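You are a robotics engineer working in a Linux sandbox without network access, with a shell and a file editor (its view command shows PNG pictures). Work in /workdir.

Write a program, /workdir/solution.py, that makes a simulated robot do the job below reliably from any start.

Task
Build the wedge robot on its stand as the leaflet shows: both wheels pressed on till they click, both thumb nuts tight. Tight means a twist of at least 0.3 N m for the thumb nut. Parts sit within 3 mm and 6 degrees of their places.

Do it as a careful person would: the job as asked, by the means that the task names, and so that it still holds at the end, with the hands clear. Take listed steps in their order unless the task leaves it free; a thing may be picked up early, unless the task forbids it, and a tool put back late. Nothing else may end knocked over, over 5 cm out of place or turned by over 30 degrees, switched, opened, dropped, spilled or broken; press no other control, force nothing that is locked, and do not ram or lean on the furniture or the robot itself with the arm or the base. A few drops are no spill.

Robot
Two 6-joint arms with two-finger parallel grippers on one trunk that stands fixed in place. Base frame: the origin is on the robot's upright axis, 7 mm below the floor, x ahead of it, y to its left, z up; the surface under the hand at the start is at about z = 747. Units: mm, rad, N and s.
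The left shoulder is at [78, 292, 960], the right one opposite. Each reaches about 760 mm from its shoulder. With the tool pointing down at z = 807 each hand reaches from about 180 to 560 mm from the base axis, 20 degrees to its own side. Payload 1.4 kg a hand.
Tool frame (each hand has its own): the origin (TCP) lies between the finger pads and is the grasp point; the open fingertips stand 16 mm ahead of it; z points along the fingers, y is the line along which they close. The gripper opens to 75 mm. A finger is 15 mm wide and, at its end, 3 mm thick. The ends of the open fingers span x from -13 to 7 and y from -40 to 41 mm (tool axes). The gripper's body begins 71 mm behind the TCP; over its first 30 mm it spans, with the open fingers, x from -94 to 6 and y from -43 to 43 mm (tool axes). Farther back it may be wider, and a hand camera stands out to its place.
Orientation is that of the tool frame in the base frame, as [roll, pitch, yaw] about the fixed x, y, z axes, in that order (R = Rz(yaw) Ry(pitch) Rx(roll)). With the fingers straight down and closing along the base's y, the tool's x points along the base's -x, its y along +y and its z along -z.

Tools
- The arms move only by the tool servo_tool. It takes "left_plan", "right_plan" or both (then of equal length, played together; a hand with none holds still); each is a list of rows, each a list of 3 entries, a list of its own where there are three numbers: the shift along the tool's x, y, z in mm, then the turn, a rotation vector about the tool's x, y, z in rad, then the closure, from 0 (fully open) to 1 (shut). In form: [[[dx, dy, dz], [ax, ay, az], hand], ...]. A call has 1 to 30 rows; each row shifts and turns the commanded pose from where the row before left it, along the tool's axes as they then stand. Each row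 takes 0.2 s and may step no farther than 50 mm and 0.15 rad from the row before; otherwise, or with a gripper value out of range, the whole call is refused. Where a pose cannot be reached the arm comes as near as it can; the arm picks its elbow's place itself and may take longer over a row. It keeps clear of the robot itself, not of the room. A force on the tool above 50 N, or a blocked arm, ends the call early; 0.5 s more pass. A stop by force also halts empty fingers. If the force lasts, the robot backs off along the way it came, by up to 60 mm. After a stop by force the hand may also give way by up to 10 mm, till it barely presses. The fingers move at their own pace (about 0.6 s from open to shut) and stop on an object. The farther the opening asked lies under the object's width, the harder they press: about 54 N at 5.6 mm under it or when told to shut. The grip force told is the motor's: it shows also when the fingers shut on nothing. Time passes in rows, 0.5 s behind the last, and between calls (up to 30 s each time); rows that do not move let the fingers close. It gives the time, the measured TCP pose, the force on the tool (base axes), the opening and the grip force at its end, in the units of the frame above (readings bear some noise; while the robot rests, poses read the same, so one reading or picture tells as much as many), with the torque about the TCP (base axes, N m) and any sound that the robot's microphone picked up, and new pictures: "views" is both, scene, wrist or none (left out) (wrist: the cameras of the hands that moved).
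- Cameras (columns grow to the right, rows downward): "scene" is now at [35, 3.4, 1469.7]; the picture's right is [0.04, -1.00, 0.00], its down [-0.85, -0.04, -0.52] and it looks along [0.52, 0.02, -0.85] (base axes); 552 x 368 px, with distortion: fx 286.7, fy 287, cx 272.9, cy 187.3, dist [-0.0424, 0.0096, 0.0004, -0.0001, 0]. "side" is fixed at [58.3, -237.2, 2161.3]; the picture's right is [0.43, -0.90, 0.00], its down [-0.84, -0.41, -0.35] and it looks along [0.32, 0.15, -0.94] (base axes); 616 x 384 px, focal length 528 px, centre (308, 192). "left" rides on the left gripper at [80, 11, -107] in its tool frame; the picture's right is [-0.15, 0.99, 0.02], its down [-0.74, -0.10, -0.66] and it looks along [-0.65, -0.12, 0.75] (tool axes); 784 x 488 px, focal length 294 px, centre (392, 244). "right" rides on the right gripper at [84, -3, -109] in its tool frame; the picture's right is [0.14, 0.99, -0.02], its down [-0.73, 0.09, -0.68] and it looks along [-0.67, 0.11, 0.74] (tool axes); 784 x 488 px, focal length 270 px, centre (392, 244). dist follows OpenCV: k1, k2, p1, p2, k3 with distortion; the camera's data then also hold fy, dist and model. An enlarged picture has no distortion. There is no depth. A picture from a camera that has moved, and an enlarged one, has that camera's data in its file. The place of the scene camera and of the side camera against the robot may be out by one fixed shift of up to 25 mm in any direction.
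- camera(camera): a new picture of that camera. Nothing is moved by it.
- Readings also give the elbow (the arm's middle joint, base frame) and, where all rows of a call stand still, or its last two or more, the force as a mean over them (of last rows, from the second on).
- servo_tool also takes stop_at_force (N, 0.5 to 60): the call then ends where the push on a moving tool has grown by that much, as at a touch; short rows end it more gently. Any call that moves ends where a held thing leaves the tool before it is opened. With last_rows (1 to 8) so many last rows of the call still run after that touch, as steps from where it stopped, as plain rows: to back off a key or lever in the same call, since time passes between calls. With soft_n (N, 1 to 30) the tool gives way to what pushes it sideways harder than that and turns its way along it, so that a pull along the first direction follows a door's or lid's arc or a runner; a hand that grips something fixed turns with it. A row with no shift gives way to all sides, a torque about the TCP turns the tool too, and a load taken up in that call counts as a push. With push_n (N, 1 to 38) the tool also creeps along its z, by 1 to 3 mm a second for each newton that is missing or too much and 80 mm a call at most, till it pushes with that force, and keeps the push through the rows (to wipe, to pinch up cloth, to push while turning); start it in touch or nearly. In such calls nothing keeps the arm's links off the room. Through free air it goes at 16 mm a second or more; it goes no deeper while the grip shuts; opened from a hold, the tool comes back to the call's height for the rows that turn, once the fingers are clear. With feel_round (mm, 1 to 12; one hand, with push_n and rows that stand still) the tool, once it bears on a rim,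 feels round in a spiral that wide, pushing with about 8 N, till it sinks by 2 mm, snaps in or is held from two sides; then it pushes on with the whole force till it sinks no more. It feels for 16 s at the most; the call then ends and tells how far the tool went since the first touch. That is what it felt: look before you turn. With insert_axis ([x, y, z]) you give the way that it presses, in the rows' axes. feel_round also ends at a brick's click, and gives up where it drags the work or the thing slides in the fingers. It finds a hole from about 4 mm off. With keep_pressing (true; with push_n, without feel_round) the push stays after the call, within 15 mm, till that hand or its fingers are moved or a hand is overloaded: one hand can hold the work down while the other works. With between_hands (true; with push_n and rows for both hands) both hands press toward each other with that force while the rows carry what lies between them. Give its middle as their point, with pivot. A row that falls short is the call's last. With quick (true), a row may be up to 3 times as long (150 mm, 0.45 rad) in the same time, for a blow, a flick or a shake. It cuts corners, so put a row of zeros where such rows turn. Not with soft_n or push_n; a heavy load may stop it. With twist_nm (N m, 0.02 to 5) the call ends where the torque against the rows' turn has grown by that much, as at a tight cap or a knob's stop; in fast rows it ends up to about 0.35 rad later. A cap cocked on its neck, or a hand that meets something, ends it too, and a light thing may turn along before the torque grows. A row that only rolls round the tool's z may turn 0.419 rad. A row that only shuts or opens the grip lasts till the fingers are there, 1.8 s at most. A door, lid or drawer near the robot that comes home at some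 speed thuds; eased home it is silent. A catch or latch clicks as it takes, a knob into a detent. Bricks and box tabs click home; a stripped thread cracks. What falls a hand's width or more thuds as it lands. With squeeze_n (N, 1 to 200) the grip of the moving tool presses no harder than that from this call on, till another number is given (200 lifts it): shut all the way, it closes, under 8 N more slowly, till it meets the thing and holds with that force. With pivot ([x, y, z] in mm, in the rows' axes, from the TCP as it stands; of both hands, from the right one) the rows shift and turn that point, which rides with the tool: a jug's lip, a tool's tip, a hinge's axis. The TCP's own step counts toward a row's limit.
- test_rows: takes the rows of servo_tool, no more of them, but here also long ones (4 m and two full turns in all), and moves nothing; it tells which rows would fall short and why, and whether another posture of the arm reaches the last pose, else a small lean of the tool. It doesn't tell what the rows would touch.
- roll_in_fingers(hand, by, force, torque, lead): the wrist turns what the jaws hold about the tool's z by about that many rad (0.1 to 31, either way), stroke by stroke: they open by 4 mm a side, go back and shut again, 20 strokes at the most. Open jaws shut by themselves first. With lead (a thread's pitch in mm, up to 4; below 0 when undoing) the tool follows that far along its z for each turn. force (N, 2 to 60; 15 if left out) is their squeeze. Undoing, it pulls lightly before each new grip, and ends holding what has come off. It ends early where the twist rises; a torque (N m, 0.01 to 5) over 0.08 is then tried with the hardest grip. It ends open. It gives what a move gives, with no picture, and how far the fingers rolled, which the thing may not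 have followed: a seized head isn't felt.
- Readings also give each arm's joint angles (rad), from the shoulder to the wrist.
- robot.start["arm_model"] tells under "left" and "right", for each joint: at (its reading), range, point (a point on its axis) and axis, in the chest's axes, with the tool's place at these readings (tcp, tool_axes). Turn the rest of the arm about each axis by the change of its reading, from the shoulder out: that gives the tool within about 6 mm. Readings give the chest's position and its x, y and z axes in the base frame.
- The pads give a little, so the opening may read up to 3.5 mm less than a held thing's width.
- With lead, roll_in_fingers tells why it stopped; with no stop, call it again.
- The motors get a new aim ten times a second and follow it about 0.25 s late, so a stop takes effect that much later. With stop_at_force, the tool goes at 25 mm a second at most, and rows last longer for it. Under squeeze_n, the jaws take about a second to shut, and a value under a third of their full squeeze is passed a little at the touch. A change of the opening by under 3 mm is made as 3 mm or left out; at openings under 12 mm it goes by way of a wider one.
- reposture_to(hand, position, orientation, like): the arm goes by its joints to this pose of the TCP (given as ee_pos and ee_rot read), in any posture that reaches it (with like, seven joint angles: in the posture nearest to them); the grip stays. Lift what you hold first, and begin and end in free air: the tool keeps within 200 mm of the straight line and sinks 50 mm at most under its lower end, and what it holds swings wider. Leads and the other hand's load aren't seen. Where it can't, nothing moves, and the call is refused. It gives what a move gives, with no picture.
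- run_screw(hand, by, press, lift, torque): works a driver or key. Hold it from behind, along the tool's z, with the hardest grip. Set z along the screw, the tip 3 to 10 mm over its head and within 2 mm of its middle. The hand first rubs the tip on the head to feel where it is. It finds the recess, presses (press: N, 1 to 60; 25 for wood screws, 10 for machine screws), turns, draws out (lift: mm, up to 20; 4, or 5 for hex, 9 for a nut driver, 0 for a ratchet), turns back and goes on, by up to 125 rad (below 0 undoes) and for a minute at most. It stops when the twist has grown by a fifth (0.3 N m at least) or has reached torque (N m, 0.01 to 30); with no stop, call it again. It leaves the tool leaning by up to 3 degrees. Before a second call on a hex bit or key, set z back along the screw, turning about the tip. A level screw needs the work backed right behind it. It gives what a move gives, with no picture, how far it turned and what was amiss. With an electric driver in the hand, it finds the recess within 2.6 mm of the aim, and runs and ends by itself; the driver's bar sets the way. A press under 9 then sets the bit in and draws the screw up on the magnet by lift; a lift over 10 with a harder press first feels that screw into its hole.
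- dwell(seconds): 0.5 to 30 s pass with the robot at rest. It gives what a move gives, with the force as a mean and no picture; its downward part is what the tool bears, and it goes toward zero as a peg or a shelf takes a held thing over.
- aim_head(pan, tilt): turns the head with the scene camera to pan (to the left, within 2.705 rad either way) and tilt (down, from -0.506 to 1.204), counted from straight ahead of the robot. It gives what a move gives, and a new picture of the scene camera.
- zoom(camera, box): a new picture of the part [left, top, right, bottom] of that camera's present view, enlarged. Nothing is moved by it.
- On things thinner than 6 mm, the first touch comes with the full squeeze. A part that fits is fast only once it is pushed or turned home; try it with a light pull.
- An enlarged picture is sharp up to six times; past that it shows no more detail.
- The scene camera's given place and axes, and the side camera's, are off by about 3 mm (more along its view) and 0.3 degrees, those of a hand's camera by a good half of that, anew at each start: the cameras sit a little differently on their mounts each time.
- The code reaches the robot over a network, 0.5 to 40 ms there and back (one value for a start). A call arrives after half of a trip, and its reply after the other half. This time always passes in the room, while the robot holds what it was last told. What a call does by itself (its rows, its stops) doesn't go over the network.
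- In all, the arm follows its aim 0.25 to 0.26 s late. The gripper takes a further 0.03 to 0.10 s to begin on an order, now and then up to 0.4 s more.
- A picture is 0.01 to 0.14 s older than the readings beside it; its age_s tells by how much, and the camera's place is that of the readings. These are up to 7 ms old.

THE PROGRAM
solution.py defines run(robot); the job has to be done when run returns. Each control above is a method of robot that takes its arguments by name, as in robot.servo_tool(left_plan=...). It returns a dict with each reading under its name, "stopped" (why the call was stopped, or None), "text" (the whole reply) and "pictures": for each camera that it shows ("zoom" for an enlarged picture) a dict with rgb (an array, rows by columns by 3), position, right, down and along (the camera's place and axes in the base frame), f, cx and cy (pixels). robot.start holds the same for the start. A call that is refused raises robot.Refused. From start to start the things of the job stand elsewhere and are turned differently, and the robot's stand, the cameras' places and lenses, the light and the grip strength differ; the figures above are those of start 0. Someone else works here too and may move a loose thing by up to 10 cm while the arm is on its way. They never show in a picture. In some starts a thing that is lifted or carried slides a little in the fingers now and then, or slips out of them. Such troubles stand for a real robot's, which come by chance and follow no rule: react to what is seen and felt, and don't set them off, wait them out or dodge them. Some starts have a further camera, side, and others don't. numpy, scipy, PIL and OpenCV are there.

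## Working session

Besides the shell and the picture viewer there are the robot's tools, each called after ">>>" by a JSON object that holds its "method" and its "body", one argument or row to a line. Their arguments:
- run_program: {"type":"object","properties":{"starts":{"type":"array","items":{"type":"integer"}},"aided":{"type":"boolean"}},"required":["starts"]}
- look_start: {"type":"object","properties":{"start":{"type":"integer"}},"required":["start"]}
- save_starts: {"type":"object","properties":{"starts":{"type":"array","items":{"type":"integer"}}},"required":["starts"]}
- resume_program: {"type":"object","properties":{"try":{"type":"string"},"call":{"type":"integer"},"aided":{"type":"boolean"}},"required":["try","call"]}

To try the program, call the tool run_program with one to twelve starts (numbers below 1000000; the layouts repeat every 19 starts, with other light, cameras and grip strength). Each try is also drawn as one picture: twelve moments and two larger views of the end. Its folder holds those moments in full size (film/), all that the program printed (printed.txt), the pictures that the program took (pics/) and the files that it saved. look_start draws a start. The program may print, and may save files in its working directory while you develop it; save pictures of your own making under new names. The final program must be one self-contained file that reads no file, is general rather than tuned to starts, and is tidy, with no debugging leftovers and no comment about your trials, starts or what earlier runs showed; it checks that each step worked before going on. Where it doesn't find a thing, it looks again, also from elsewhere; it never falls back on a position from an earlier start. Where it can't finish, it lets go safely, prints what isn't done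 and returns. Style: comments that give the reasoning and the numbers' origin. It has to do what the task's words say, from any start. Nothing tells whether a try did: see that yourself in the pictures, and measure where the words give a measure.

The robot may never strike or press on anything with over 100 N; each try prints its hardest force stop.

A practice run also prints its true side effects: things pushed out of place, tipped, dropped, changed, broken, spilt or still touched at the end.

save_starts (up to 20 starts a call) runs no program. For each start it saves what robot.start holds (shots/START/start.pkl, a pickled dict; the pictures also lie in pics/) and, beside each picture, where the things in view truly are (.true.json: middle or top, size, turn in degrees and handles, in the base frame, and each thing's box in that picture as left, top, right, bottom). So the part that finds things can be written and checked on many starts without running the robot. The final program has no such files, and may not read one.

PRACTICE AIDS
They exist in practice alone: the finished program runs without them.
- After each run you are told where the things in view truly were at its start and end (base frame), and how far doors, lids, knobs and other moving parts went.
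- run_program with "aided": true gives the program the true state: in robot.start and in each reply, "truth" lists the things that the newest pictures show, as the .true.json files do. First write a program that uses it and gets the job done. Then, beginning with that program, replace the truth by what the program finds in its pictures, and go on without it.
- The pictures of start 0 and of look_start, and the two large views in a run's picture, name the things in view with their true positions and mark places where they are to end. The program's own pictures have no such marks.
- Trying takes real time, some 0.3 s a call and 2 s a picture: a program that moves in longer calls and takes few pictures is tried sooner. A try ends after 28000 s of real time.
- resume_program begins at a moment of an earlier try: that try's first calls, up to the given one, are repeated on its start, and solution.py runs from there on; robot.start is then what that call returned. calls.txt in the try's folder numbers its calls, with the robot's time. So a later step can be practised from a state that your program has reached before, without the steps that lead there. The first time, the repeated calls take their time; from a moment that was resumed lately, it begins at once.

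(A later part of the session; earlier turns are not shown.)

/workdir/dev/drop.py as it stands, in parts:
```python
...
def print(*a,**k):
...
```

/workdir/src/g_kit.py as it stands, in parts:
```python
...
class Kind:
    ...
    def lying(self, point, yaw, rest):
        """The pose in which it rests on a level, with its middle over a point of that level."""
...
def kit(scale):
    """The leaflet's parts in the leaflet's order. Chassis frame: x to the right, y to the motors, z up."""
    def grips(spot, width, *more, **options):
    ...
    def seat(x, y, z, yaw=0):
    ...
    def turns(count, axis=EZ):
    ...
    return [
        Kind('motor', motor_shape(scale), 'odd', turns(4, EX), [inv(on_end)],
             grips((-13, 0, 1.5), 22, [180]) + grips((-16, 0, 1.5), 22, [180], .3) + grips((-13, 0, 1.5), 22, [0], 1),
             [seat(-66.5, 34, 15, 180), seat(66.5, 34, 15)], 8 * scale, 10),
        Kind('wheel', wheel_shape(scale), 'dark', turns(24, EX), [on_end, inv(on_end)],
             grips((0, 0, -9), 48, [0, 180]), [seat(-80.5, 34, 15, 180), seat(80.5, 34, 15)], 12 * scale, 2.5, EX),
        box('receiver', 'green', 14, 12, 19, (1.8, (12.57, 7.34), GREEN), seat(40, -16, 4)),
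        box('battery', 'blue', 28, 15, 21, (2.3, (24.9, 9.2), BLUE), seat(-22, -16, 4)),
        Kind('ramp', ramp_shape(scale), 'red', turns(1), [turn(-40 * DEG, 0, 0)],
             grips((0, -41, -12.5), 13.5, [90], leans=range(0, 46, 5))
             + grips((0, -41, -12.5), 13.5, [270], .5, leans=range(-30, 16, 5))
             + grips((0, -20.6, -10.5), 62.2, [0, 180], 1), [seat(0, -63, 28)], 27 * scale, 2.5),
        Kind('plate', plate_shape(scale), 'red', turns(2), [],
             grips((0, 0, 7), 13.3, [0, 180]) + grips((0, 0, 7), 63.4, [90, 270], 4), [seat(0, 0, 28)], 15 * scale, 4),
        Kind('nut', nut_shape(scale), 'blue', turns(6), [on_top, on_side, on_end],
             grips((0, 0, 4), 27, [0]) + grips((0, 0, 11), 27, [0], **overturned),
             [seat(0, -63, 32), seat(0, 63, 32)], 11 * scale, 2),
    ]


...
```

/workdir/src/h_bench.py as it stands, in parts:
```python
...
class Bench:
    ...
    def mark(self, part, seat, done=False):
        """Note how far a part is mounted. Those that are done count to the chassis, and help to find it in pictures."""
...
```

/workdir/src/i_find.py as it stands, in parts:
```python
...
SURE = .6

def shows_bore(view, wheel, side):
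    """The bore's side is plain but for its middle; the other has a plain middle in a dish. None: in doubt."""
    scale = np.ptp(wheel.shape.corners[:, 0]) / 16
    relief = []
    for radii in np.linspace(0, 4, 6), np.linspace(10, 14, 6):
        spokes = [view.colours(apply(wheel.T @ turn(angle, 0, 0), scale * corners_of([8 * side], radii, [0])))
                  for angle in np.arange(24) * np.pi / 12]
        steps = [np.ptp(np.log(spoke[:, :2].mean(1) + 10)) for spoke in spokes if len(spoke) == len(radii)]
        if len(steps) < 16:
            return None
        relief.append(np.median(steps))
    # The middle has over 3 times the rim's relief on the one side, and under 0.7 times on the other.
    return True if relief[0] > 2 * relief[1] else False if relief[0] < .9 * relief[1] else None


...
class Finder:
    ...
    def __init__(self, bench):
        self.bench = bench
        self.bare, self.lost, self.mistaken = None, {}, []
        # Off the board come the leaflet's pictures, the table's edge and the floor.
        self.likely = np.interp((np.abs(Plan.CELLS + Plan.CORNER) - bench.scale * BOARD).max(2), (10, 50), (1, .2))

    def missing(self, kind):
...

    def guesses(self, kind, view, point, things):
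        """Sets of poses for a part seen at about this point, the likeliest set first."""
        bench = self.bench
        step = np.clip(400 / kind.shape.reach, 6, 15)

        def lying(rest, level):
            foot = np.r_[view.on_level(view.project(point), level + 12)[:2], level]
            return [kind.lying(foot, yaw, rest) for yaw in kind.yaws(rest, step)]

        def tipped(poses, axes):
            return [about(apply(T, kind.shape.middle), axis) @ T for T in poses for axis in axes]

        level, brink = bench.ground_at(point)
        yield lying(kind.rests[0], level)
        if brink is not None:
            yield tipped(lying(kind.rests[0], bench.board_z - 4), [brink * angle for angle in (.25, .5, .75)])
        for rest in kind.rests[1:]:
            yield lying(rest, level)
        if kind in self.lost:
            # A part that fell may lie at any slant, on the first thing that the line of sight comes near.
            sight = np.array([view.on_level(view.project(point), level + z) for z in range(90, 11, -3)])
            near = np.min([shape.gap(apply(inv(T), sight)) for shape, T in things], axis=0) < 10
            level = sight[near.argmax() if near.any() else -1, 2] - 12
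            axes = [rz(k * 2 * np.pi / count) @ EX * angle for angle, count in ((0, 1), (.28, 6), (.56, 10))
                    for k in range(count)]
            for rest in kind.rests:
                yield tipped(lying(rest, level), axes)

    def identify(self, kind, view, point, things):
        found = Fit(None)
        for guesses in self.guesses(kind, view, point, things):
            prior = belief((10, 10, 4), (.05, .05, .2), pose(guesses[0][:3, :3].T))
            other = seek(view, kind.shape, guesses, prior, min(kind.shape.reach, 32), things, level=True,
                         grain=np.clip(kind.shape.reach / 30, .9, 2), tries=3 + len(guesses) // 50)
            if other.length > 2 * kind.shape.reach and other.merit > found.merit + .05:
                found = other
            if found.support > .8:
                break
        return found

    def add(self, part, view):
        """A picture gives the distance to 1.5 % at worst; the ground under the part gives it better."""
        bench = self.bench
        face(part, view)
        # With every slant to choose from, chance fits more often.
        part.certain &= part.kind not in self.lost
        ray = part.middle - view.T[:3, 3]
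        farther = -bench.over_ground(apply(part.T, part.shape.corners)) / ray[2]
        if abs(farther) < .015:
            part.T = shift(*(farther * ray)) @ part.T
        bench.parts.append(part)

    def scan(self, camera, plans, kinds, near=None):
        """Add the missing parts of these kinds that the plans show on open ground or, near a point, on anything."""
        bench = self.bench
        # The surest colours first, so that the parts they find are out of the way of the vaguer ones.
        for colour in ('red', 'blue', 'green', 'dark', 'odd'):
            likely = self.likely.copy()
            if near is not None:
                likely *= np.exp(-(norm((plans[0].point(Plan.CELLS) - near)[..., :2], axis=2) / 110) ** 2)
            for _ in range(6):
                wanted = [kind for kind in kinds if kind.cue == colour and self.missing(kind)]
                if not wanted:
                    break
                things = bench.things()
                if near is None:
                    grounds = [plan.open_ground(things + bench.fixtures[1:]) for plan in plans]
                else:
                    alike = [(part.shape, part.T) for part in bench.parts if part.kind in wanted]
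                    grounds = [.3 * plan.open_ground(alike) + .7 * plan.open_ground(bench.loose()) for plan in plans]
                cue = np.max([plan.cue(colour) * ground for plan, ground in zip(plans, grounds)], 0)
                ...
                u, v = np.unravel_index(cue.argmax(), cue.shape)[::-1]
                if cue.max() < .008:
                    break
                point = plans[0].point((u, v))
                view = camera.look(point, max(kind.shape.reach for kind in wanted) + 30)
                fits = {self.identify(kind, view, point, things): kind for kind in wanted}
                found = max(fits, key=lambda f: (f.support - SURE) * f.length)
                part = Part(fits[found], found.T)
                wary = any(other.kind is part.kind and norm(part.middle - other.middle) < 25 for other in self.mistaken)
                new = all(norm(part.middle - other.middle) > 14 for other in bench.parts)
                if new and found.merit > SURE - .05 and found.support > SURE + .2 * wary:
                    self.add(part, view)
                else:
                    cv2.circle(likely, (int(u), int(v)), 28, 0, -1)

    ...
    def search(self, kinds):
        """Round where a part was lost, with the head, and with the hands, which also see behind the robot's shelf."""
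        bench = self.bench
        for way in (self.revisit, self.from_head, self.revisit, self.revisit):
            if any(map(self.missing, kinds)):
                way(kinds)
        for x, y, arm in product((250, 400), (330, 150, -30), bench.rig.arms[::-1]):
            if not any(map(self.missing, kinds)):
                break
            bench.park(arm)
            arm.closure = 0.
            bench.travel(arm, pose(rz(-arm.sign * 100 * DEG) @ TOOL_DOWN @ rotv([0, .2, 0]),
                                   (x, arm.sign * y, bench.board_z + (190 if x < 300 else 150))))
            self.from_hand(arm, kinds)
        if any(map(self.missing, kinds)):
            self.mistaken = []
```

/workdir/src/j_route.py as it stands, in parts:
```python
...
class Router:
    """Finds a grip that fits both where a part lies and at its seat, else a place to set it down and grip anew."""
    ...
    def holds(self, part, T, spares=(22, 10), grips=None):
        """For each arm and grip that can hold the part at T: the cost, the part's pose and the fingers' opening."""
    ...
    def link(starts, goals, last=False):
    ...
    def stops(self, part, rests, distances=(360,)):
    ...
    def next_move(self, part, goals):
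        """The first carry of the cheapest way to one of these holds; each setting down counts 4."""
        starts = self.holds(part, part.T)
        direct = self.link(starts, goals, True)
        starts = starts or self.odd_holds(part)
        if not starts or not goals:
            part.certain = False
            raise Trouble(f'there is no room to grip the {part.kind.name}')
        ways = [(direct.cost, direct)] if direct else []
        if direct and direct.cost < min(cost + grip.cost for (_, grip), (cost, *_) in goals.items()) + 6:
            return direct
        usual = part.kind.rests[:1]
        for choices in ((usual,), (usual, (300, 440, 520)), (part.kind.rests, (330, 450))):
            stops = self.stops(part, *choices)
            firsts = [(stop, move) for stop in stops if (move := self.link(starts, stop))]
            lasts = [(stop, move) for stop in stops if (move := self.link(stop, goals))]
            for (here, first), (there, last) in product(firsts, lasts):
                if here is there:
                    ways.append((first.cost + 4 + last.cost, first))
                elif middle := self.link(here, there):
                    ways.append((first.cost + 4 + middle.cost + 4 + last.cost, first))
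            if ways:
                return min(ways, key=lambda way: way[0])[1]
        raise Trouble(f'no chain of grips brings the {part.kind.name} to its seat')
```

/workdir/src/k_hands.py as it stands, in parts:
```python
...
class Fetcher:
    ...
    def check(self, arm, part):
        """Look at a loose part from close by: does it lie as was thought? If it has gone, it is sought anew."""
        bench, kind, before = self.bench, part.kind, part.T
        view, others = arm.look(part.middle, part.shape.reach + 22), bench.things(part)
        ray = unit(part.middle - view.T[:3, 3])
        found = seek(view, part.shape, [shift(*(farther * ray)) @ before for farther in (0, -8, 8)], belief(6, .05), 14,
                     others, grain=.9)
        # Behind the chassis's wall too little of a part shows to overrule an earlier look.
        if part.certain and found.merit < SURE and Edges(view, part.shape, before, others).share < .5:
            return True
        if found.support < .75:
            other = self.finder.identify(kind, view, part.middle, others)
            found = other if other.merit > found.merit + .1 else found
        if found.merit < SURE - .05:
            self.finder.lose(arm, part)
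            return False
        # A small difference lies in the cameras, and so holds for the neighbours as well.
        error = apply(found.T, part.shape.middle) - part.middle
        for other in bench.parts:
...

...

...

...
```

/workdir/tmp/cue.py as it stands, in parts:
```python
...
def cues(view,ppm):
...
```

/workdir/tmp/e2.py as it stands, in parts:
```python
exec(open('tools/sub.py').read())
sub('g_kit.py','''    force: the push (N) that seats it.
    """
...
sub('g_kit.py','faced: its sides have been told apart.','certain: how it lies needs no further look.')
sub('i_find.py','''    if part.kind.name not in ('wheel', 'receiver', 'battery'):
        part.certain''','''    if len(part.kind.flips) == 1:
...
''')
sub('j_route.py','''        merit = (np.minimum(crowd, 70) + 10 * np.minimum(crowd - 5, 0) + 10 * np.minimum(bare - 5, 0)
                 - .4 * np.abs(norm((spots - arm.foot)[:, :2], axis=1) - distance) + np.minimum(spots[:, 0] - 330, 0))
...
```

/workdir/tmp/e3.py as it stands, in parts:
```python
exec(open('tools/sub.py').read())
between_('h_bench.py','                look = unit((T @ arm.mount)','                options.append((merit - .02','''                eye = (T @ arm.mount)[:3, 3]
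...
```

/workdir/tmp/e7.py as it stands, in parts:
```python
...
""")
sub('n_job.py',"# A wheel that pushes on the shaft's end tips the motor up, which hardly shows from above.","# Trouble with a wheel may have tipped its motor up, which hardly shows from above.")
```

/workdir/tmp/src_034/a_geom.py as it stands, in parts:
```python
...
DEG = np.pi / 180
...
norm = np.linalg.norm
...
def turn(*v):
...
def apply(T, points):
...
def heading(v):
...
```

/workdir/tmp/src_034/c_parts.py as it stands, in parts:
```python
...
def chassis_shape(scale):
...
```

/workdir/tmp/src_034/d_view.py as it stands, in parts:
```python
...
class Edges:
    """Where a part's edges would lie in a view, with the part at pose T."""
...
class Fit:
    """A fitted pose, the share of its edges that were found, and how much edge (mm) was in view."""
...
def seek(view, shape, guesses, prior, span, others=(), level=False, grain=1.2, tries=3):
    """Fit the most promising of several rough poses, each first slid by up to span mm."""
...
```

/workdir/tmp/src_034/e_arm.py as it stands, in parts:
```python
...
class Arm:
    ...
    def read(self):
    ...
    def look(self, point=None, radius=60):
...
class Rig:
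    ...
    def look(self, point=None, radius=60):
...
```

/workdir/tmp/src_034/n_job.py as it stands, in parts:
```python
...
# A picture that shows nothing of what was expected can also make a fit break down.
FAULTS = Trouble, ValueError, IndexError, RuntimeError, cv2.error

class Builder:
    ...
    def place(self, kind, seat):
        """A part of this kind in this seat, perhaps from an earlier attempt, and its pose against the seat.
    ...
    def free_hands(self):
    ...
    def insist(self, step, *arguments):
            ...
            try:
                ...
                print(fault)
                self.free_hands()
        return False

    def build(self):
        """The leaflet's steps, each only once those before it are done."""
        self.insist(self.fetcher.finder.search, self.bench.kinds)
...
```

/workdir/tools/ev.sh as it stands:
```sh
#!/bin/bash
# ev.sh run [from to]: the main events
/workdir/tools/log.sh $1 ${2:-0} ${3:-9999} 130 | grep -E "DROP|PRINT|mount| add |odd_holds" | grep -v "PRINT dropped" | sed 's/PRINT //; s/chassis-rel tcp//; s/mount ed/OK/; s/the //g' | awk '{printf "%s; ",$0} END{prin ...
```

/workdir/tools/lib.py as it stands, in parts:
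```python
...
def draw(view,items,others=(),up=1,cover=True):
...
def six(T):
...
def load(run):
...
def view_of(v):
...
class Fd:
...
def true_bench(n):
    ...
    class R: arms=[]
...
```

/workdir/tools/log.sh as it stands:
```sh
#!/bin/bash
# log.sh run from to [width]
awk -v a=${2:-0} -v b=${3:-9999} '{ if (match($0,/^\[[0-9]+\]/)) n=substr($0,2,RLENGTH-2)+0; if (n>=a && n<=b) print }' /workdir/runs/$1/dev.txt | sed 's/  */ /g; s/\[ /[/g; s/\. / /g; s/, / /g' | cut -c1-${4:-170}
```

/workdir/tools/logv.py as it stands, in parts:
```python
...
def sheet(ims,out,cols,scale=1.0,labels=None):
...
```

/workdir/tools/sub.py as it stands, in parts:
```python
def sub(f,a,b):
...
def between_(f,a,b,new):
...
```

>>> {"method": "run_program", "body": {
  "starts": [2,9,5,12],
  "aided": true
}}

```text
start 2: the program ran to its end; ended at 1600 s after 736 calls; force stops 0; side effects: the hand isn't clear of wedge nut1; picture: runs/035_start2/film.png
truly, at the start (base frame, mm): gear motor middle [392.0, 50.0, 757.0], turned 102.0 degrees; gear motor middle [437.0, -214.0, 757.0], turned -100.0 degrees; battery pack middle [358.0, 183.0, 757.0], turned -55.0 degrees; radio receiver middle [388.0, -435.0, 756.0], turned -170.0 degrees; front ramp middle [458.0, 253.0, 762.0], turned -5.0 degrees; top plate middle [524.0, -336.0, 757.0], turned 99.0 degrees; robot wheel middle [287.0, 112.0, 770.0], turned 121.0 degrees; robot wheel middle [341.0, -304.0, 770.0], turned 8.0 degrees; thumb nut middle [363.0, -246.0, 754.0], turned 140.0 degrees; thumb nut middle [244.0, 101.0, 754.0], turned 126.0 degrees; robot chassis middle [419.0, -70.0, 788.0], turned -82.0 degrees; wedge work board middle [409.0, -71.0, 755.0], turned -82.0 degrees
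truly, at the end (base frame, mm): gear motor middle [430.0, -14.0, 781.0], turned 5.0 degrees; gear motor middle [448.0, -117.0, 781.0], turned 7.0 degrees; battery pack middle [386.0, -53.0, 781.0], turned -80.0 degrees; radio receiver middle [397.0, -113.0, 780.0], turned 100.0 degrees; front ramp middle [319.0, -86.0, 778.0], turned -80.0 degrees; top plate middle [406.0, -71.0, 805.0], turned -80.0 degrees; robot wheel middle [453.0, -144.0, 781.0], turned -171.0 degrees; robot wheel middle [426.0, 13.0, 781.0], turned 8.0 degrees; thumb nut middle [344.0, -82.0, 812.0], turned 97.0 degrees; thumb nut middle [468.0, -61.0, 812.0], turned -81.0 degrees; robot chassis middle [406.0, -71.0, 788.0], turned -80.0 degrees; wedge work board middle [409.0, -71.0, 755.0], turned -82.0 degrees; wedge robot leaflet middle [739.0, -4.0, 870.0], turned -69.0 degrees
The wedge robot is built.

start 9: the program ran to its end; ended at 1316 s after 452 calls; force stops 0; side effects: none; picture: runs/035_start9/film.png
truly, at the start (base frame, mm): gear motor middle [397.0, 171.0, 755.0], turned 172.0 degrees; gear motor middle [495.0, -101.0, 755.0], turned -89.0 degrees; battery pack middle [270.0, 273.0, 754.0], turned -177.0 degrees; radio receiver middle [407.0, 321.0, 753.0], turned -166.0 degrees; front ramp middle [489.0, 243.0, 760.0], turned -78.0 degrees; top plate middle [600.0, -307.0, 754.0], turned -68.0 degrees; robot wheel middle [319.0, 184.0, 767.0], turned 130.0 degrees; robot wheel middle [398.0, -175.0, 767.0], turned -153.0 degrees; thumb nut middle [304.0, -71.0, 746.0], turned 53.0 degrees; thumb nut middle [364.0, -147.0, 751.0], turned 115.0 degrees; robot chassis middle [465.0, 20.0, 784.0], turned -76.0 degrees; wedge work board middle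 [456.0, 17.0, 753.0], turned -76.0 degrees
truly, at the end (base frame, mm): gear motor middle [485.0, 78.0, 778.0], turned -5.0 degrees; gear motor middle [510.0, -21.0, 778.0], turned -77.0 degrees; battery pack middle [270.0, 273.0, 754.0], turned -177.0 degrees; radio receiver middle [407.0, 321.0, 753.0], turned -166.0 degrees; front ramp middle [489.0, 243.0, 760.0], turned -78.0 degrees; top plate middle [600.0, -307.0, 754.0], turned -68.0 degrees; robot wheel middle [417.0, -285.0, 767.0], turned 180.0 degrees; robot wheel middle [490.0, 35.0, 788.0], turned 20.0 degrees; thumb nut middle [304.0, -71.0, 746.0], turned 52.0 degrees; thumb nut middle [364.0, -147.0, 751.0], turned 115.0 degrees; robot chassis middle [466.0, 20.0, 784.0], turned -76.0 degrees; wedge work board middle [456.0, 17.0, 753.0], turned -76.0 degrees; wedge robot leaflet middle [799.0, 28.0, 868.0], turned -93.0 degrees
CRASH  File "solution.py", line 64, in apply
    return np.asarray(points, float) @ T[:3, :3].T + T[:3, 3]
                                       ~^^^^^^^^
TypeError: 'NoneType' object is not subscriptable

start 5: the program ran to its end; ended at 3388 s after 777 calls; force stops 0; side effects: none; picture: runs/035_start5/film.png
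truly, at the start (base frame, mm): gear motor middle [380.0, 129.0, 763.0], turned -14.0 degrees; gear motor middle [309.0, -121.0, 763.0], turned 108.0 degrees; battery pack middle [261.0, 269.0, 763.0], turned 111.0 degrees; radio receiver middle [231.0, 113.0, 762.0], turned -89.0 degrees; front ramp middle [498.0, 330.0, 768.0], turned 153.0 degrees; top plate middle [430.0, -307.0, 763.0], turned 57.0 degrees; robot wheel middle [279.0, 211.0, 776.0], turned -14.0 degrees; robot wheel middle [232.0, -173.0, 776.0], turned 173.0 degrees; thumb nut middle [273.0, -133.0, 760.0], turned 81.0 degrees; thumb nut middle [312.0, -387.0, 751.0], turned 95.0 degrees; robot chassis middle [356.0, 7.0, 793.0], turned -97.0 degrees; wedge work board middle [347.0, 8.0, 761.0], turned -97.0 degrees; wedge robot leaflet middle [660.0, 62.0, 877.0], turned -89.0 degrees
truly, at the end (base frame, mm): gear motor middle [393.0, 53.0, 787.0], turned 58.0 degrees; gear motor middle [382.0, -47.0, 787.0], turned 171.0 degrees; battery pack middle [342.0, 30.0, 786.0], turned 84.0 degrees; radio receiver middle [335.0, -30.0, 785.0], turned -96.0 degrees; front ramp middle [209.0, 24.0, 768.0], turned -98.0 degrees; top plate middle [430.0, -307.0, 763.0], turned 57.0 degrees; robot wheel middle [396.0, 80.0, 787.0], turned -6.0 degrees; robot wheel middle [378.0, -74.0, 787.0], turned 173.0 degrees; thumb nut middle [271.0, -133.0, 760.0], turned 81.0 degrees; thumb nut middle [312.0, -387.0, 751.0], turned 95.0 degrees; robot chassis middle [355.0, 7.0, 793.0], turned -96.0 degrees; wedge work board middle [347.0, 8.0, 761.0], turned -97.0 degrees; wedge robot leaflet middle [660.0, 62.0, 877.0], turned -89.0 degrees
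CRASH 396, in _logged
    if len(LOG)>LIMIT[0] or time.time()-T_START>LIMIT[1]: say('HALT'); raise Halt()
                                                                       ^^^^^^^^^^^^
<run_path>.Halt

start 12: the program ran to its end; ended at 1633 s after 749 calls; force stops 0; side effects: the hand isn't clear of wedge nut1; picture: runs/035_start12/film.png
truly, at the start (base frame, mm): gear motor middle [369.0, 196.0, 760.0], turned -102.0 degrees; gear motor middle [383.0, -119.0, 760.0], turned -57.0 degrees; battery pack middle [287.0, 256.0, 760.0], turned 146.0 degrees; radio receiver middle [238.0, 63.0, 759.0], turned -58.0 degrees; front ramp middle [449.0, 258.0, 765.0], turned 87.0 degrees; top plate middle [529.0, -279.0, 760.0], turned 130.0 degrees; robot wheel middle [275.0, 202.0, 772.0], turned -113.0 degrees; robot wheel middle [327.0, -175.0, 772.0], turned 118.0 degrees; thumb nut middle [432.0, -96.0, 757.0], turned 1.0 degrees; thumb nut middle [282.0, -214.0, 757.0], turned 150.0 degrees; robot chassis middle [395.0, 30.0, 788.0], turned -83.0 degrees; wedge work board middle [386.0, 29.0, 758.0], turned -83.0 degrees; wedge robot leaflet middle [690.0, 96.0, 874.0], turned -70.0 degrees
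truly, at the end (base frame, mm): gear motor middle [431.0, -16.0, 782.0], turned 6.0 degrees; gear motor middle [421.0, 82.0, 782.0], turned -166.0 degrees; battery pack middle [378.0, 49.0, 782.0], turned 96.0 degrees; radio receiver middle [384.0, -9.0, 781.0], turned 95.0 degrees; front ramp middle [313.0, 21.0, 780.0], turned -84.0 degrees; top plate middle [395.0, 29.0, 804.0], turned -84.0 degrees; robot wheel middle [419.0, 107.0, 782.0], turned -175.0 degrees; robot wheel middle [434.0, -42.0, 782.0], turned 6.0 degrees; thumb nut middle [337.0, 24.0, 811.0], turned -22.0 degrees; thumb nut middle [453.0, 36.0, 811.0], turned 95.0 degrees; robot chassis middle [395.0, 30.0, 788.0], turned -84.0 degrees; wedge work board middle [386.0, 29.0, 758.0], turned -83.0 degrees; wedge robot leaflet middle [690.0, 96.0, 874.0], turned -70.0 degrees
The wedge robot is built.
```

```bash
cd /workdir && for s in 2 9 5 12; do echo "== $s"; tools/ev.sh 035_start$s | cut -c1-2600; done; tail -12 runs/035_start9/dev.txt
```

```text
== 2
[47] add plate@[529 -336 758.]; [48] add ramp@[457 254 763.]; [49] add nut@[367 -248 755.]; [50] add battery@[358 182 758.]; [51] add nut@[244 99 755.]; [52] add receiver@[394 -437 757.]; [53] add wheel@[286 110 771.]; [54] add wheel@[345 -306 771.]; [55] add motor@[441 -215 758.]; [56] add motor@[393 49 759.]; [68] DROP motor 38 motor[466 -34 792] y-46 t71  [-68 10 92.]; [73] add motor@[470 -35 792.]; [116] OK motor t=299; [126] DROP motor 42 motor[456 -169 757] y-94 t90  [93 21 93.]; [132] add motor@[459 -170 758.]; [169] OK motor t=422; [197] DROP wheel 107 wheel[431 -81 792] y57 t19  [-23 29 99.]; [202] add wheel@[432 -78 796.]; [241] OK motor t=607; [280] OK wheel t=748; [291] DROP wheel 16 wheel[470 -173 770] y-172 t90  [106 34 47.]; [296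] add wheel@[473 -172 771.]; [312] OK motor t=798; [347] OK wheel t=904; [357] DROP receiver 80 receiver[426 -182 756] y-100 t0  [114 -9 93.]; [362] add receiver@[428 -183 757.]; [374] DROP receiver 96 receiver[424 -181 756] y-84 t0  [114 -12 47.]; [379] add receiver@[426 -181 754.]; [415] OK receiver t=1030; [429] DROP battery 28 battery[398 -51 783] y-82 t9  [-24 -14 86.]; [434] add battery@[401 -50 790.]; [452] DROP battery 12 battery[389 -52 784] y-83 t14  [-22 -24 54.]; [457] add battery@[390 -53 786.]; [514] OK battery t=1289; [529] DROP ramp 39 ramp[356 -35 808] y-50 t28  [-19 -74 99.]; [534] add ramp@[357 -38 811.]; [553] DROP ramp 87 ramp[319 20 788] y-72 t23  [-44 -59 106.]; [558] add ramp@[319 17 789.]; [584] OK ramp t=1467; [596] DROP plate 75 plate[432 -156 813] y-137 t6  [73 21 89.]; [601] add plate@[435 -157 813.]; [615] DROP plate 24 plate[416 -101 818] y-98 t4  [24 4 89.]; [620] add plate@[437 -95 759.]; [652] OK plate t=1625; [665] DROP nut 59 nut[370 -133 806] y151 t0  [63 -51 87.]; [670] add nut@[373 -135 807.]; [697] OK nut t=1725; [707] DROP nut 89 nut[342 -82 812] y96 t0  [-72 13 87.]; [712] add nut@[334 67 755.]; [736] OK nut t=1803; [736] The wedge robot is built.; 
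== 9
[47] add plate@[596 -303 756.]; [48] add ramp@[479 247 761.]; [49] add nut@[297 -70 748.]; [50] add nut@[358 -146 753.]; [51] add battery@[259 274 756.]; [52] add receiver@[395 324 755.]; [53] add wheel@[308 185 769.]; [54] add wheel@[392 -173 769.]; [55] add motor@[488 -98 757.]; [56] add motor@[386 173 757.]; [98] DROP motor 114 motor[439 182 755] y-84 t90  [-165 14 96.]; [104] add motor@[429 186 757.]; [142] OK motor t=315; [153] DROP motor 41 motor[476 27 782] y-162 t91  [6 46 96.]; [166] add motor@[468 30 782.]; [204] OK motor t=524; [233] DROP wheel 80 wheel[490 35 788] y21 t37  [-64 30 98.]; [238] add wheel@[483 37 792.]; [255] OK motor t=613; [259] odd_holds 2; [273] add wheel@[481 36 791.]; [276] odd_holds 2; [290] add wheel@[480 36 791.]; [293] odd_holds 2; [307] add wheel@[481 38 791.]; [310] odd_holds 2; [324] add wheel@[482 38 791.]; [327] wheel could not be picked up; [345] OK motor t=983; [345] odd_holds 2; [358] add wheel@[481 38 791.]; [361] odd_holds 2; [375] add wheel@[480 36 791.]; [378] odd_holds 2; [392] add wheel@[480 36 791.]; [395] odd_holds 2; [409] add wheel@[481 36 791.]; [412] odd_holds 2; [421] wheel could not be picked up; [439] OK motor t=1378; [442] add wheel@[482 38 791.]; [445] odd_holds 2; 
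== 5
[47] add plate@[439 -295 764.]; [48] add ramp@[489 348 769.]; [49] add nut@[323 -379 753.]; [50] add nut@[276 -125 761.]; [51] add battery@[252 279 765.]; [52] add receiver@[227 121 763.]; [53] add wheel@[236 -167 777.]; [54] add wheel@[272 221 777.]; [55] add motor@[376 141 765.]; [56] add motor@[312 -112 765.]; [66] DROP motor 106 motor[379 130 763] y-14 t90  [-125 5 50.]; [71] add motor@[373 143 765.]; [107] OK motor t=235; [119] DROP motor 106 motor[309 -121 763] y108 t90  [132 -30 93.]; [124] add motor@[312 -111 765.]; [164] motor stays short of its place; [180] OK motor t=388; [196] DROP wheel 69 wheel[405 103 776] y-7 t90  [-104 33 96.]; [201] add wheel@[399 115 777.]; [216] OK motor t=447; [251] OK wheel t=544; [279] DROP wheel 41 wheel[376 -100 776] y173 t90  [104 33 69.]; [284] add wheel@[379 -89 783.]; [303] OK motor t=633; [343] OK wheel t=739; [356] DROP receiver 12 receiver[340 -29 792] y-98 t0  [38 -11 66.]; [361] add receiver@[340 -20 790.]; [375] DROP receiver 53 receiver[341 -29 792] y-98 t0  [40 -12 80.]; [383] add receiver@[343 -20 793.]; [422] OK receiver t=868; [435] DROP battery 56 battery[342 51 800] y95 t26  [-61 -18 92.]; [440] add battery@[339 62 803.]; [454] DROP battery 11 battery[343 29 789] y84 t15  [-20 -15 69.]; [459] add battery@[342 40 792.]; [499] OK battery t=1026; [525] DROP ramp 11 ramp[209 24 768] y-98 t180  [-0 -80 88.]; [531] add ramp@[383 70 766.]; [542] add ramp@[424 59 807.]; [547] add ramp@[341 20 772.]; [551] add ramp@[222 25 794.]; [595] add ramp@[585 216 772.]; [619] add ramp@[352 6 756.]; [623] odd_holds 0; [623] there is no room to grip ramp; [629] odd_holds 0; [629] there is no room to grip ramp; [634] odd_holds 0; [634] there is no room to grip ramp; [642] odd_holds 0; [642] there is no room to grip ramp; [751] add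 ramp@[248 25 766.]; 
== 12
[47] add plate@[525 -288 759.]; [48] add ramp@[453 254 764.]; [49] add nut@[278 -219 756.]; [50] add nut@[430 -102 756.]; [51] add battery@[289 255 759.]; [52] add receiver@[237 60 758.]; [53] add wheel@[277 200 771.]; [54] add wheel@[323 -180 771.]; [55] add motor@[371 193 760.]; [57] add motor@[380 -124 761.]; [70] DROP motor 36 motor[437 166 760] y-35 t90  [-81 29 93.]; [77] add motor@[439 162 760.]; [86] left arm was stopped: stopped in row 5 (left hand): held thing left tool; commanded pose is now mea; [92] add motor@[463 137 759.]; [149] OK motor t=351; [160] DROP motor 123 motor[420 82 782] y178 t90  [-81 53 98.]; [168] add motor@[481 118 759.]; [204] OK motor t=493; [227] DROP wheel 29 wheel[407 132 772] y-172 t90  [-103 36 59.]; [232] add wheel@[406 127 771.]; [246] OK motor t=573; [282] OK wheel t=687; [295] DROP wheel 27 wheel[434 -61 772] y7 t90  [97 26 54.]; [300] add wheel@[431 -67 774.]; [313] OK motor t=735; [354] OK wheel t=855; [368] DROP receiver 49 receiver[360 2 786] y97 t62  [22 -40 95.]; [373] add receiver@[351 -3 785.]; [387] DROP receiver 34 receiver[386 -9 781] y97 t0  [37 -22 87.]; [395] add receiver@[383 -14 777.]; [411] OK receiver t=969; [425] DROP battery 89 battery[373 132 760] y113 t0  [-104 -10 89.]; [430] add battery@[374 129 759.]; [442] DROP battery 19 battery[379 48 784] y97 t10  [-23 -16 73.]; [447] add battery@[378 42 783.]; [483] OK battery t=1105; [494] DROP ramp 117 ramp[372 141 765] y14 t0  [-94 -9 103.]; [499] add ramp@[373 137 764.]; [511] DROP ramp 112 ramp[358 148 769] y4 t34  [-101 -24 105.]; [516] add ramp@[360 145 768.]; [553] ramp does not sit in its place; [583] OK ramp t=1336; [596] DROP plate 5 plate[397 28 818] y-84 t3  [3 2 91.]; [601] add plate@[396 22 816.]; [619] DROP plate 73 plate[394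 29 812] y-84 t6  [0 2 89.]; [624] add plate@[393 24 811.]; [648] OK plate t=1486; [662] DROP nut 18 nut[355 6 805] y31 t0  [17 -43 87.]; [667] add nut@[354 2 803.]; [696] OK nut t=1605; [709] DROP nut 37 nut[446 -2 805] y102 t0  [38 46 91.]; [714] add nut@[445 -9 802.]; [749] OK nut t=1746; [749] The wedge robot is built.; 
  File "solution.py", line 1555, in scan
    new = all(norm(part.middle - other.middle) > 14 for other in bench.parts)
  File "solution.py", line 1555, in <genexpr>
    new = all(norm(part.middle - other.middle) > 14 for other in bench.parts)
                   ^^^^^^^^^^^
  File "solution.py", line 1204, in middle
    return apply(self.T, self.shape.middle)
  File "solution.py", line 64, in apply
    return np.asarray(points, float) @ T[:3, :3].T + T[:3, 3]
                                       ~^^^^^^^^
TypeError: 'NoneType' object is not subscriptable
```

```bash
cd /workdir && tools/log.sh 035_start9 233 295 170; python3 tools/multi.py 035_start9:238 258 259 261 262 cols=3 2>&1 | tail -3
```

```text
[233] DROP wheel 80 wheel[490 35 788] y21 t37 chassis-rel tcp [-64 30 98.]
[233] PRINT dropped wheel
[238] identify wheel 0.87/282 [489 65 758.]
[238] add wheel@[483 37 792.]
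[242] visit motor@[476 80 781.] left [483 90 834.]
[243] inspect [-0.7 0.5 -2.6 -0.1 0.1 -0.2] moto 0.74/160 chas 0.71/1221 motor[485 78 778] y-74 t90 chassis[466 20 784] y-76 t0
[245] inspect [-0.2 -0.2 -0.4 0.2 -0.6 -0.5] moto 0.83/156 chas 0.82/1697 motor[485 78 778] y-74 t90 chassis[466 20 784] y-76 t0
[254] press left
[255] inspect [0 -0.2 -0 0.3 -0.9 -0.5] moto 0.79/186 chas 0.81/1734 motor[485 78 778] y4 t90 chassis[466 20 784] y-76 t0
[255] mount ed motor t=613
[258] visit wheel@[483 37 792.] right [478 1 831.]
[259] check True wheel@[481 38 789.] certain True whee 0.87/278
[259] odd_holds 2
[259] next_move wheel@[481 38 789.] right cost 6.3 w 47 open 69 lean -29 last False to [468 -192 769.]
[261] identify wheel 0.13/149 [481 38 789.]
[263] identify wheel 0.20/120 [507 13 758.]
[264] identify wheel 0.31/58 [544 19 758.]
[265] identify wheel 0.49/123 [461 -27 758.]
[266] identify wheel 0.15/130 [525 -17 758.]
[267] identify wheel 0.28/62 [574 71 758.]
[268] identify wheel 0.19/150 [487 100 758.]
[268] check False wheel@[481 38 789.] certain True whee 0.53/7
[268] take False width 69.0
[271] visit wheel@[481 38 789.] left [488 70 907.]
[273] identify wheel 0.87/264 [486 55 758.]
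[273] add wheel@[481 36 791.]
[275] visit wheel@[481 36 791.] right [477 1 832.]
[276] check True wheel@[482 37 789.] certain True whee 0.86/275
[276] odd_holds 2
[276] next_move wheel@[482 37 789.] right cost 10.0 w 47 open 57 lean -29 last False to [468 -192 769.]
[278] identify wheel 0.54/59 [482 37 789.]
[280] identify wheel 0.63/58 [512 16 758.]
[281] identify wheel 0.24/134 [551 24 758.]
[282] identify wheel 0.40/53 [539 -17 758.]
[283] identify wheel 0.46/58 [591 15 758.]
[284] identify wheel 0.54/99 [464 -23 758.]
[285] identify wheel 0.42/53 [572 -33 758.]
[285] check False wheel@[482 37 789.] certain True whee 0.42/53
[285] take False width 57.0
[288] visit wheel@[482 37 789.] left [488 68 908.]
[290] identify wheel 0.88/264 [485 56 758.]
[290] add wheel@[480 36 791.]
[292] visit wheel@[480 36 791.] right [475 0 831.]
[293] check True wheel@[481 38 789.] certain True whee 0.86/278
[293] odd_holds 2
[293] next_move wheel@[481 38 789.] left cost 5.7 w 47 open 69 lean -25 last False to [349 258 769.]
```

View /workdir/tmp/a.png

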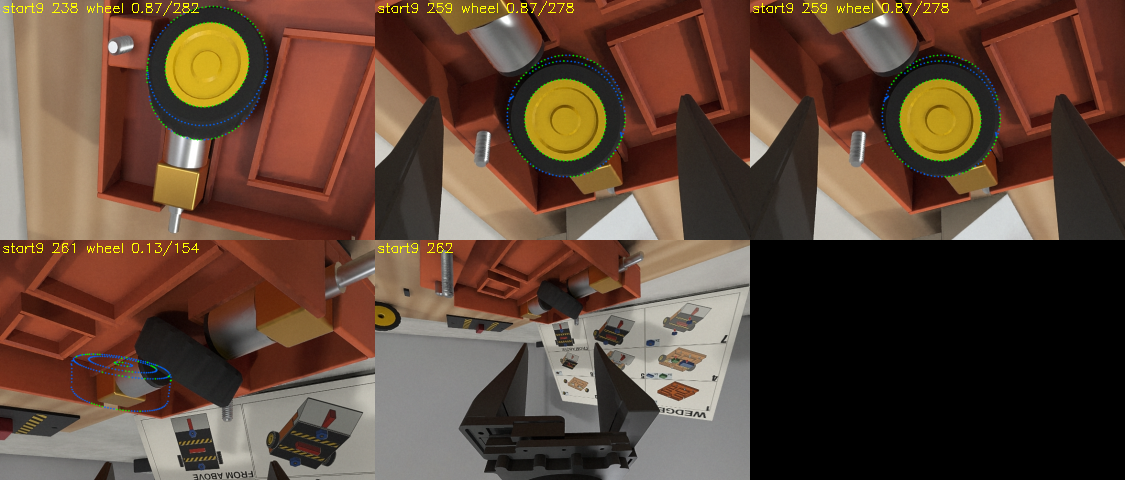

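```bash
cd /workdir && cat > tmp/t.py <<'EOF'
exec(open('/workdir/tools/lib.py').read())
D=load('035_start9'); K={k.name:k for k in kit(D['scale'])}
print({n:round(k.shape.reach) for n,k in K.items()})
ims=[]
for a,b in ((259,261),(276,278),(293,295)):
    va=[v for v in D['views'] if v['n']==a][0]; vb=[v for v in D['views'] if v['n']==b][0]
    T=va['T']@max(va['fits'],key=lambda f:f[2])[1]; V=view_of(vb)
    oth=[(chassis_shape(D['scale']),D['place'])]+[(K[n].shape,t) for n,t,s,d in D['parts'] if n=='motor']
    for o in ((),oth):
        e=Edges(V,K['wheel'].shape,T,o); print(b,round(e.share,2),round(e.weight.sum()))
    ims.append(draw(V,[(K['wheel'].shape,T)],oth))
sheet(ims,'tmp/a.png',3,.55)
EOF
python3 tmp/t.py; cat runs/03[045]*/dev.txt | grep " check True" | awk '{split($NF,a,"/"); k=$(NF-1); L[k]=L[k]" "a[2]} END{for(k in L) print k, L[k]}' | while read k rest; do echo $k $(echo $rest | tr ' ' '\n' | sort -n | awk '{a[NR]=$1} END{print a[1],a[2],a[3],a[int(NR/10)+1],a[int(NR/2)],NR}'); done; sed -n '/def wheel_shape/,/^def [a-z_]*(/p' src/c_parts.py
```

```text
{'motor': 33, 'wheel': 25, 'receiver': 20, 'battery': 33, 'ramp': 78, 'plate': 101, 'nut': 16}
261 1.0 53
261 1.0 53
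278 1.0 58
278 1.0 58
ramp 79 113 146 146 1111 28
moto 163 173 177 199 217 66
nut 176 178 180 180 194 27
plat 874 883 892 883 988 15
whee 193 195 204 210 229 71
batt 164 178 187 234 277 34
rece 88 88 88 90 90 82
def wheel_shape(scale):
    """The bore opens toward -x; the dished face looks along +x."""
    s = Shape(1.5)
    s.cylinder(24, -8, 8, ALONG_X, radius=3.4, tone=DARK, weight=.5)
    for end in (-1, 1):
        s.loop(16.27, 8 * end, ALONG_X, end, MARK, tone=YELLOW, weight=2)
    s.loop(4.3, -8, ALONG_X, -1, MARK, weight=.5)
    return s.finish(scale)


def nut_shape(scale):Traceback (most recent call last):
  File "/workdir/tmp/t.py", line 6, in <module>
    va=[v for v in D['views'] if v['n']==a][0]; vb=[v for v in D['views'] if v['n']==b][0]
                                                   ~~~~~~~~~~~~~~~~~~~~~~~~~~~~~~~~~~~~^^^
IndexError: list index out of range
```

View /workdir/tmp/a.png

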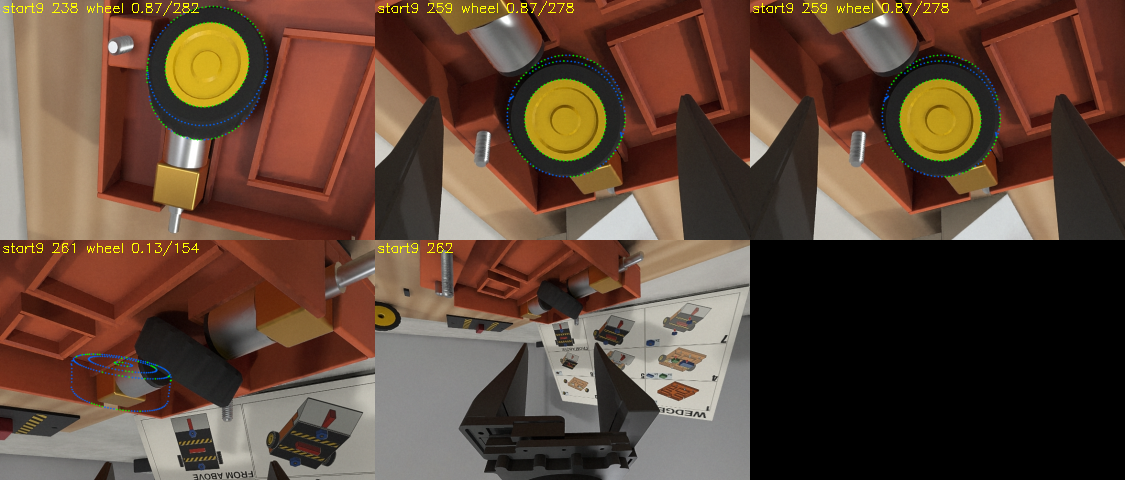

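```bash
cd /workdir && grep -n "\.share" src/*.py; sed -n '/^def ramp_shape/,/^def chassis/p' src/c_parts.py | head -60; tools/log.sh 035_start5 520 556 150; python3 tools/multi.py 035_start5:520 529 530 551 cols=2 2>&1 | tail -3
```

```text
src/d_view.py:76:        self.share = weight[keep].sum() / max(weight.sum(), 1e-9)
src/k_hands.py:21:        if part.certain and found.merit < SURE and Edges(view, part.shape, before, others).share < .5:
def ramp_shape(scale):
    """The origin is the top of the middle hole."""
    s = Shape(2.)
    s.prism([(-62, -31), (-12.3, -31), (-12, 0), (-62, -30.2)], -70, 70, ALONG_X)
    s.box((-70, 70), (-12, 10.5), (-11.9, 0))
    s.prism([(-51.7, -23.9), (-13.2, -.7), (-13.2, -.5), (-51.7, -.5)], -6.75, 6.75, ALONG_X, tone=RED, weight=1.5)
    for x in (-48, 0, 48):
        s.loop(3.4, 0, shift(x, 0, 0), 1, MARK, tone=DARK, weight=2.5)
    return s.finish(scale)


@lru_cache(None)
def finger_shape(opening):
    """The fingers' outline as the hand's camera sees it, in the tool's frame."""
    s = Shape(1.5)
    style = dict(radius=1.5, tone=DARK)
    for d in (1, -1):
        tip, knee, root, heel, back, flat_a, flat_b, end_a, end_b = np.array(
            [(6.56, 3.46, 15.3), (6.56, 8.15, -10.9), (6.56, 17.4, -33), (-7.16, 0, 16.3), (-45.3, 1.9, -27),
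             (-6.16, 0, 16.3), (5.56, 0, 16.3), (6.56, .9, 16.3), (6.56, 2.56, 16.3)]
        ) * (1, d, 1) + d * opening / 2 * EY
        thin, thick, slope = unit((0, 5 * d, 1)), unit((0, 2.3 * d, 1)), unit((-44, 0, 40))
        s.line(tip, knee, EX, thin, thin, CORNER, **style)
        s.line(knee, root, EX, thick, thick, CORNER, **style)
        s.line(heel, back, slope, -d * EY, slope, CORNER, **style)
        s.line(flat_a, flat_b, EZ, -d * EY, EZ, CORNER, weight=2, **style)
        s.line(end_a, end_b, EZ, EX, EZ, CORNER, weight=3, **style)
        cuts = [[(x, d * (opening / 2 + y), z) for x in (rear, 6.56) for y in (inner, outer)]
                for z, rear, inner, outer in ((16.3, -7.16, 0, 3.46), (-10.9, -31, 1.2, 8.15), (-60, -74, 3, 29))]
        s.solid(cuts[0] + cuts[1], .9)
        s.solid(cuts[1] + cuts[2], .9)
    return s.finish()

[520] take True width 59.9
[525] DROP ramp 11 ramp[209 24 768] y-98 t180 chassis-rel tcp [-0 -80 88.]
[525] PRINT dropped ramp
[530] identify ramp 0.53/1059 [330 24 766.]
[531] identify ramp 0.64/357 [393 59 766.]
[531] add ramp@[383 70 766.]
[532] visit ramp@[383 70 766.] left [386 71 849.]
[533] identify ramp 0.36/582 [383 70 766.]
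[535] identify ramp 0.39/882 [345 58 766.]
[536] identify ramp 0.40/551 [347 16 766.]
[537] identify ramp 0.39/657 [297 20 766.]
[538] identify ramp 0.46/433 [381 -24 766.]
[539] identify ramp 0.44/602 [289 -32 766.]
[539] check False ramp@[383 70 766.] certain False ramp 0.48/612
[540] visit ramp@[269 24 760.] left [271 23 881.]
[542] identify ramp 0.67/584 [400 63 766.]
[542] add ramp@[424 59 807.]
[544] visit ramp@[424 59 807.] left [418 47 861.]
[545] identify ramp 0.48/890 [424 59 807.]
[547] identify ramp 0.85/306 [348 24 766.]
[547] add ramp@[341 20 772.]
[547] check False ramp@[424 59 807.] certain False ramp 0.85/306
[548] visit ramp@[341 20 772.] left [354 41 850.]
[549] identify ramp 0.41/605 [341 20 772.]
[551] identify ramp 0.63/507 [234 33 766.]
[551] add ramp@[222 25 794.]
[551] check False ramp@[341 20 772.] certain False ramp 0.65/551
[554] visit ramp@[222 25 794.] right [210 25 846.]
[555] identify ramp 0.57/1057 [222 25 794.]
[555] check False ramp@[210 29 776.] certain True ramp 0.57/1057
[555] next_move ramp@[210 29 776.] left cost 6.2 w 13 open 35 lean -30 last False to [353 329 784.]
```

View /workdir/tmp/a.png

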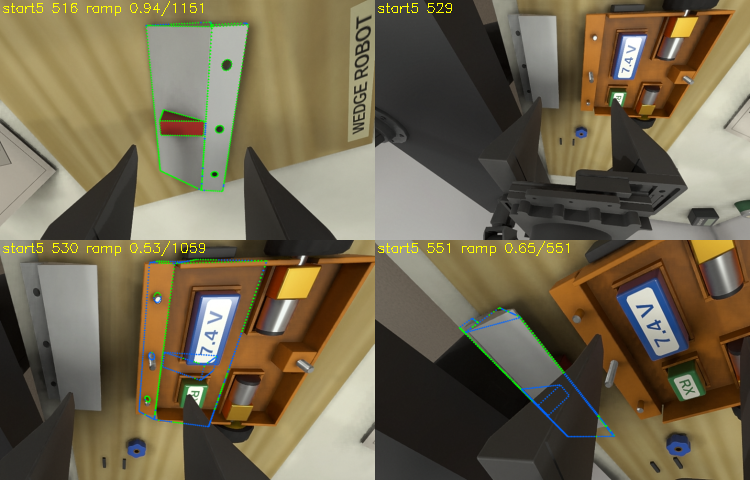

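```bash
cd /workdir && cat > tmp/e4.py <<'EOF'
exec(open('tools/sub.py').read())
sub('i_find.py','''def shows_bore(''','''def in_sight(view, shape, T, others, enough=2.):
    """Whether a part would show half its edges, and so many times its own reach of them."""
    edges = Edges(view, shape, T, others)
    return edges.share > .5 and edges.weight.sum() > enough * shape.reach


def shows_bore(''')
sub('i_find.py','''            other = seek(view, kind.shape, guesses, prior, min(kind.shape.reach, 32), things, level=True,
''','''            other = seek(view, kind.shape, guesses, prior, min(kind.shape.reach, span), things, level=True,
''')
sub('i_find.py','''        found = Fit(None)
        for guesses''','''        found, span = Fit(np.eye(4)), 60 if kind in self.lost else 32
        for guesses''')
sub('i_find.py','if other.length > 2 * kind.shape.reach and other.merit > found.merit + .05:','if other.merit > found.merit + .05 and in_sight(view, kind.shape, other.T, things):')
sub('i_find.py','''                wanted = [kind for kind in kinds if kind.cue == colour and self.missing(kind)]
''','''                wanted = [kind for kind in kinds if self.missing(kind) and colour in self.cues(kind)]
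''')
sub('i_find.py','''    def guesses(self''','''    def cues(self, kind):
        """A ramp that has fallen may lie on its red handle."""
        return (kind.cue, 'odd') if kind.name == 'ramp' and kind in self.lost else (kind.cue,)

    def guesses(self''')
between_('i_find.py','                wary = any','                    self.add(part, view)','''                if self.believable(part, found):
''')
sub('i_find.py','''    def add(self, part''','''    def believable(self, part, found):
        """A fallen part has every slant to fit by chance, and a place that has misled once may do so again."""
        if any(norm(part.middle - other.middle) < 14 for other in self.bench.parts):
            return False
        if any(other.kind is part.kind and norm(part.middle - other.middle) < 25 for other in self.mistaken):
            return found.support > .8
        return found.support > SURE and (part.kind not in self.lost or found.merit > SURE - .05)

    def add(self, part''')
sub('i_find.py','''        # With every slant to choose from, chance fits more often.
''','')
sub('i_find.py','self.bare, self.lost, self.mistaken = None, {}, []','self.bare, self.lost, self.mistaken, self.in_vain = None, {}, [], 0')
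sub('i_find.py','''        if any(map(self.missing, kinds)):
            self.mistaken = []
''','''        self.in_vain = self.in_vain + 1 if any(map(self.missing, kinds)) else 0
        if self.in_vain:
            self.mistaken = []
''')
sub('k_hands.py','''        # Behind the chassis's wall too little of a part shows to overrule an earlier look.
        if part.certain and found.merit < SURE and Edges(view, part.shape, before, others).share < .5:
''','''        # Behind a wall, or of a wheel seen edge on, too little shows to overrule an earlier look.
        if part.certain and found.merit < SURE and not in_sight(view, part.shape, before, others, 3.5):
''')
sub('k_hands.py','''        if found.merit < SURE - .05:
''','''        if found.merit < SURE - .05 or not (part.certain or in_sight(view, part.shape, found.T, others)):
''')
sub('n_job.py','''                self.free_hands()
        return False
''','''                self.free_hands()
            if self.fetcher.finder.in_vain > 3:
                break
        return False
''')
sub('n_job.py','ValueError, IndexError,','ValueError, TypeError, LookupError, ArithmeticError,')
sub('g_kit.py','''turns(1), [turn(-40 * DEG, 0, 0)],''','''turns(1), [turn(-40 * DEG, 0, 0), on_top, on_end],''')
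sub('g_kit.py','''             + grips((0, -20.6, -10.5), 62.2, [0, 180], 1), [seat(0, -63, 28)], 27 * scale, 2.5),
''','''             + grips((0, -20.6, -10.5), 62.2, [0, 180], 1)
             + grips((0, -37.1, -18), 49.7, [0, 180], 1, rest=on_top, leans=range(-40, 51, 10)),
             [seat(0, -63, 28)], 27 * scale, 2.5),
''')
between_('j_route.py','            stops = self.stops(part, *choices)','            if ways:','''            stops = [stop for stop in self.stops(part, *choices) if stop]
            costs = np.array([[4 + move.cost if (move := self.link(here, there)) else np.inf
                               for there in stops + [goals]] for here in stops]).reshape(-1, len(stops) + 1)
            onward = costs[:, -1]
            for _ in range(2):
                onward = (costs + np.r_[onward, 0]).min(1)
            ways += [(move.cost + cost, move) for stop, cost in zip(stops, onward)
                     if cost < np.inf and (move := self.link(starts, stop))]
''')
EOF
python3 tmp/e4.py; awk 'length>120' src/*.py
cat > tmp/t.py <<'EOF'
exec(open('/workdir/tools/lib.py').read())
for n in (5,2):
    b=true_bench(n); R=Router(b,Fd()); p=[p for p in b.parts if p.kind.name=='ramp'][0]; k=p.kind
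    for q in b.parts:
        if q.kind.name in('motor','wheel','receiver','battery'):
            s=[s for s in q.kind.seats if not any(o.seat is s for o in b.parts)][0]; b.mark(q,s,True)
    p.T=k.lying(np.r_[apply(b.place,(0,-147,0))[:2],b.board_z],heading(b.place[:3,0]),k.rests[2])
    for i in range(6):
        t=time.time(); m=R.next_move(p,R.holds(p,b.place@k.seats[0],[5]))
        print(n,m.arm.side,round(m.cost,1),round(m.grip.width),'lean',[round(np.arcsin(-(T@m.grip.T)[2,0])/DEG) for T in(m.start,m.goal)],m.last,six(m.goal).round(),round(time.time()-t))
        if m.last: break
        p.T=m.goal
EOF
timeout 500 python3 tmp/t.py
```

```text
5 left 16.6 48 lean [35, -40] False [307. 312. 820. -69.  69.  69.] 7
5 left 8.5 60 lean [-50, 40] True [296.  14. 799.  -0.  -0. -97.] 0
2 right 8.1 49 lean [-40, 50] False [339. 226. 816. -69.  69.  69.] 6
2 left 7.6 62 lean [-50, 40] True [357. -79. 794.   0.   0. -82.] 1
```

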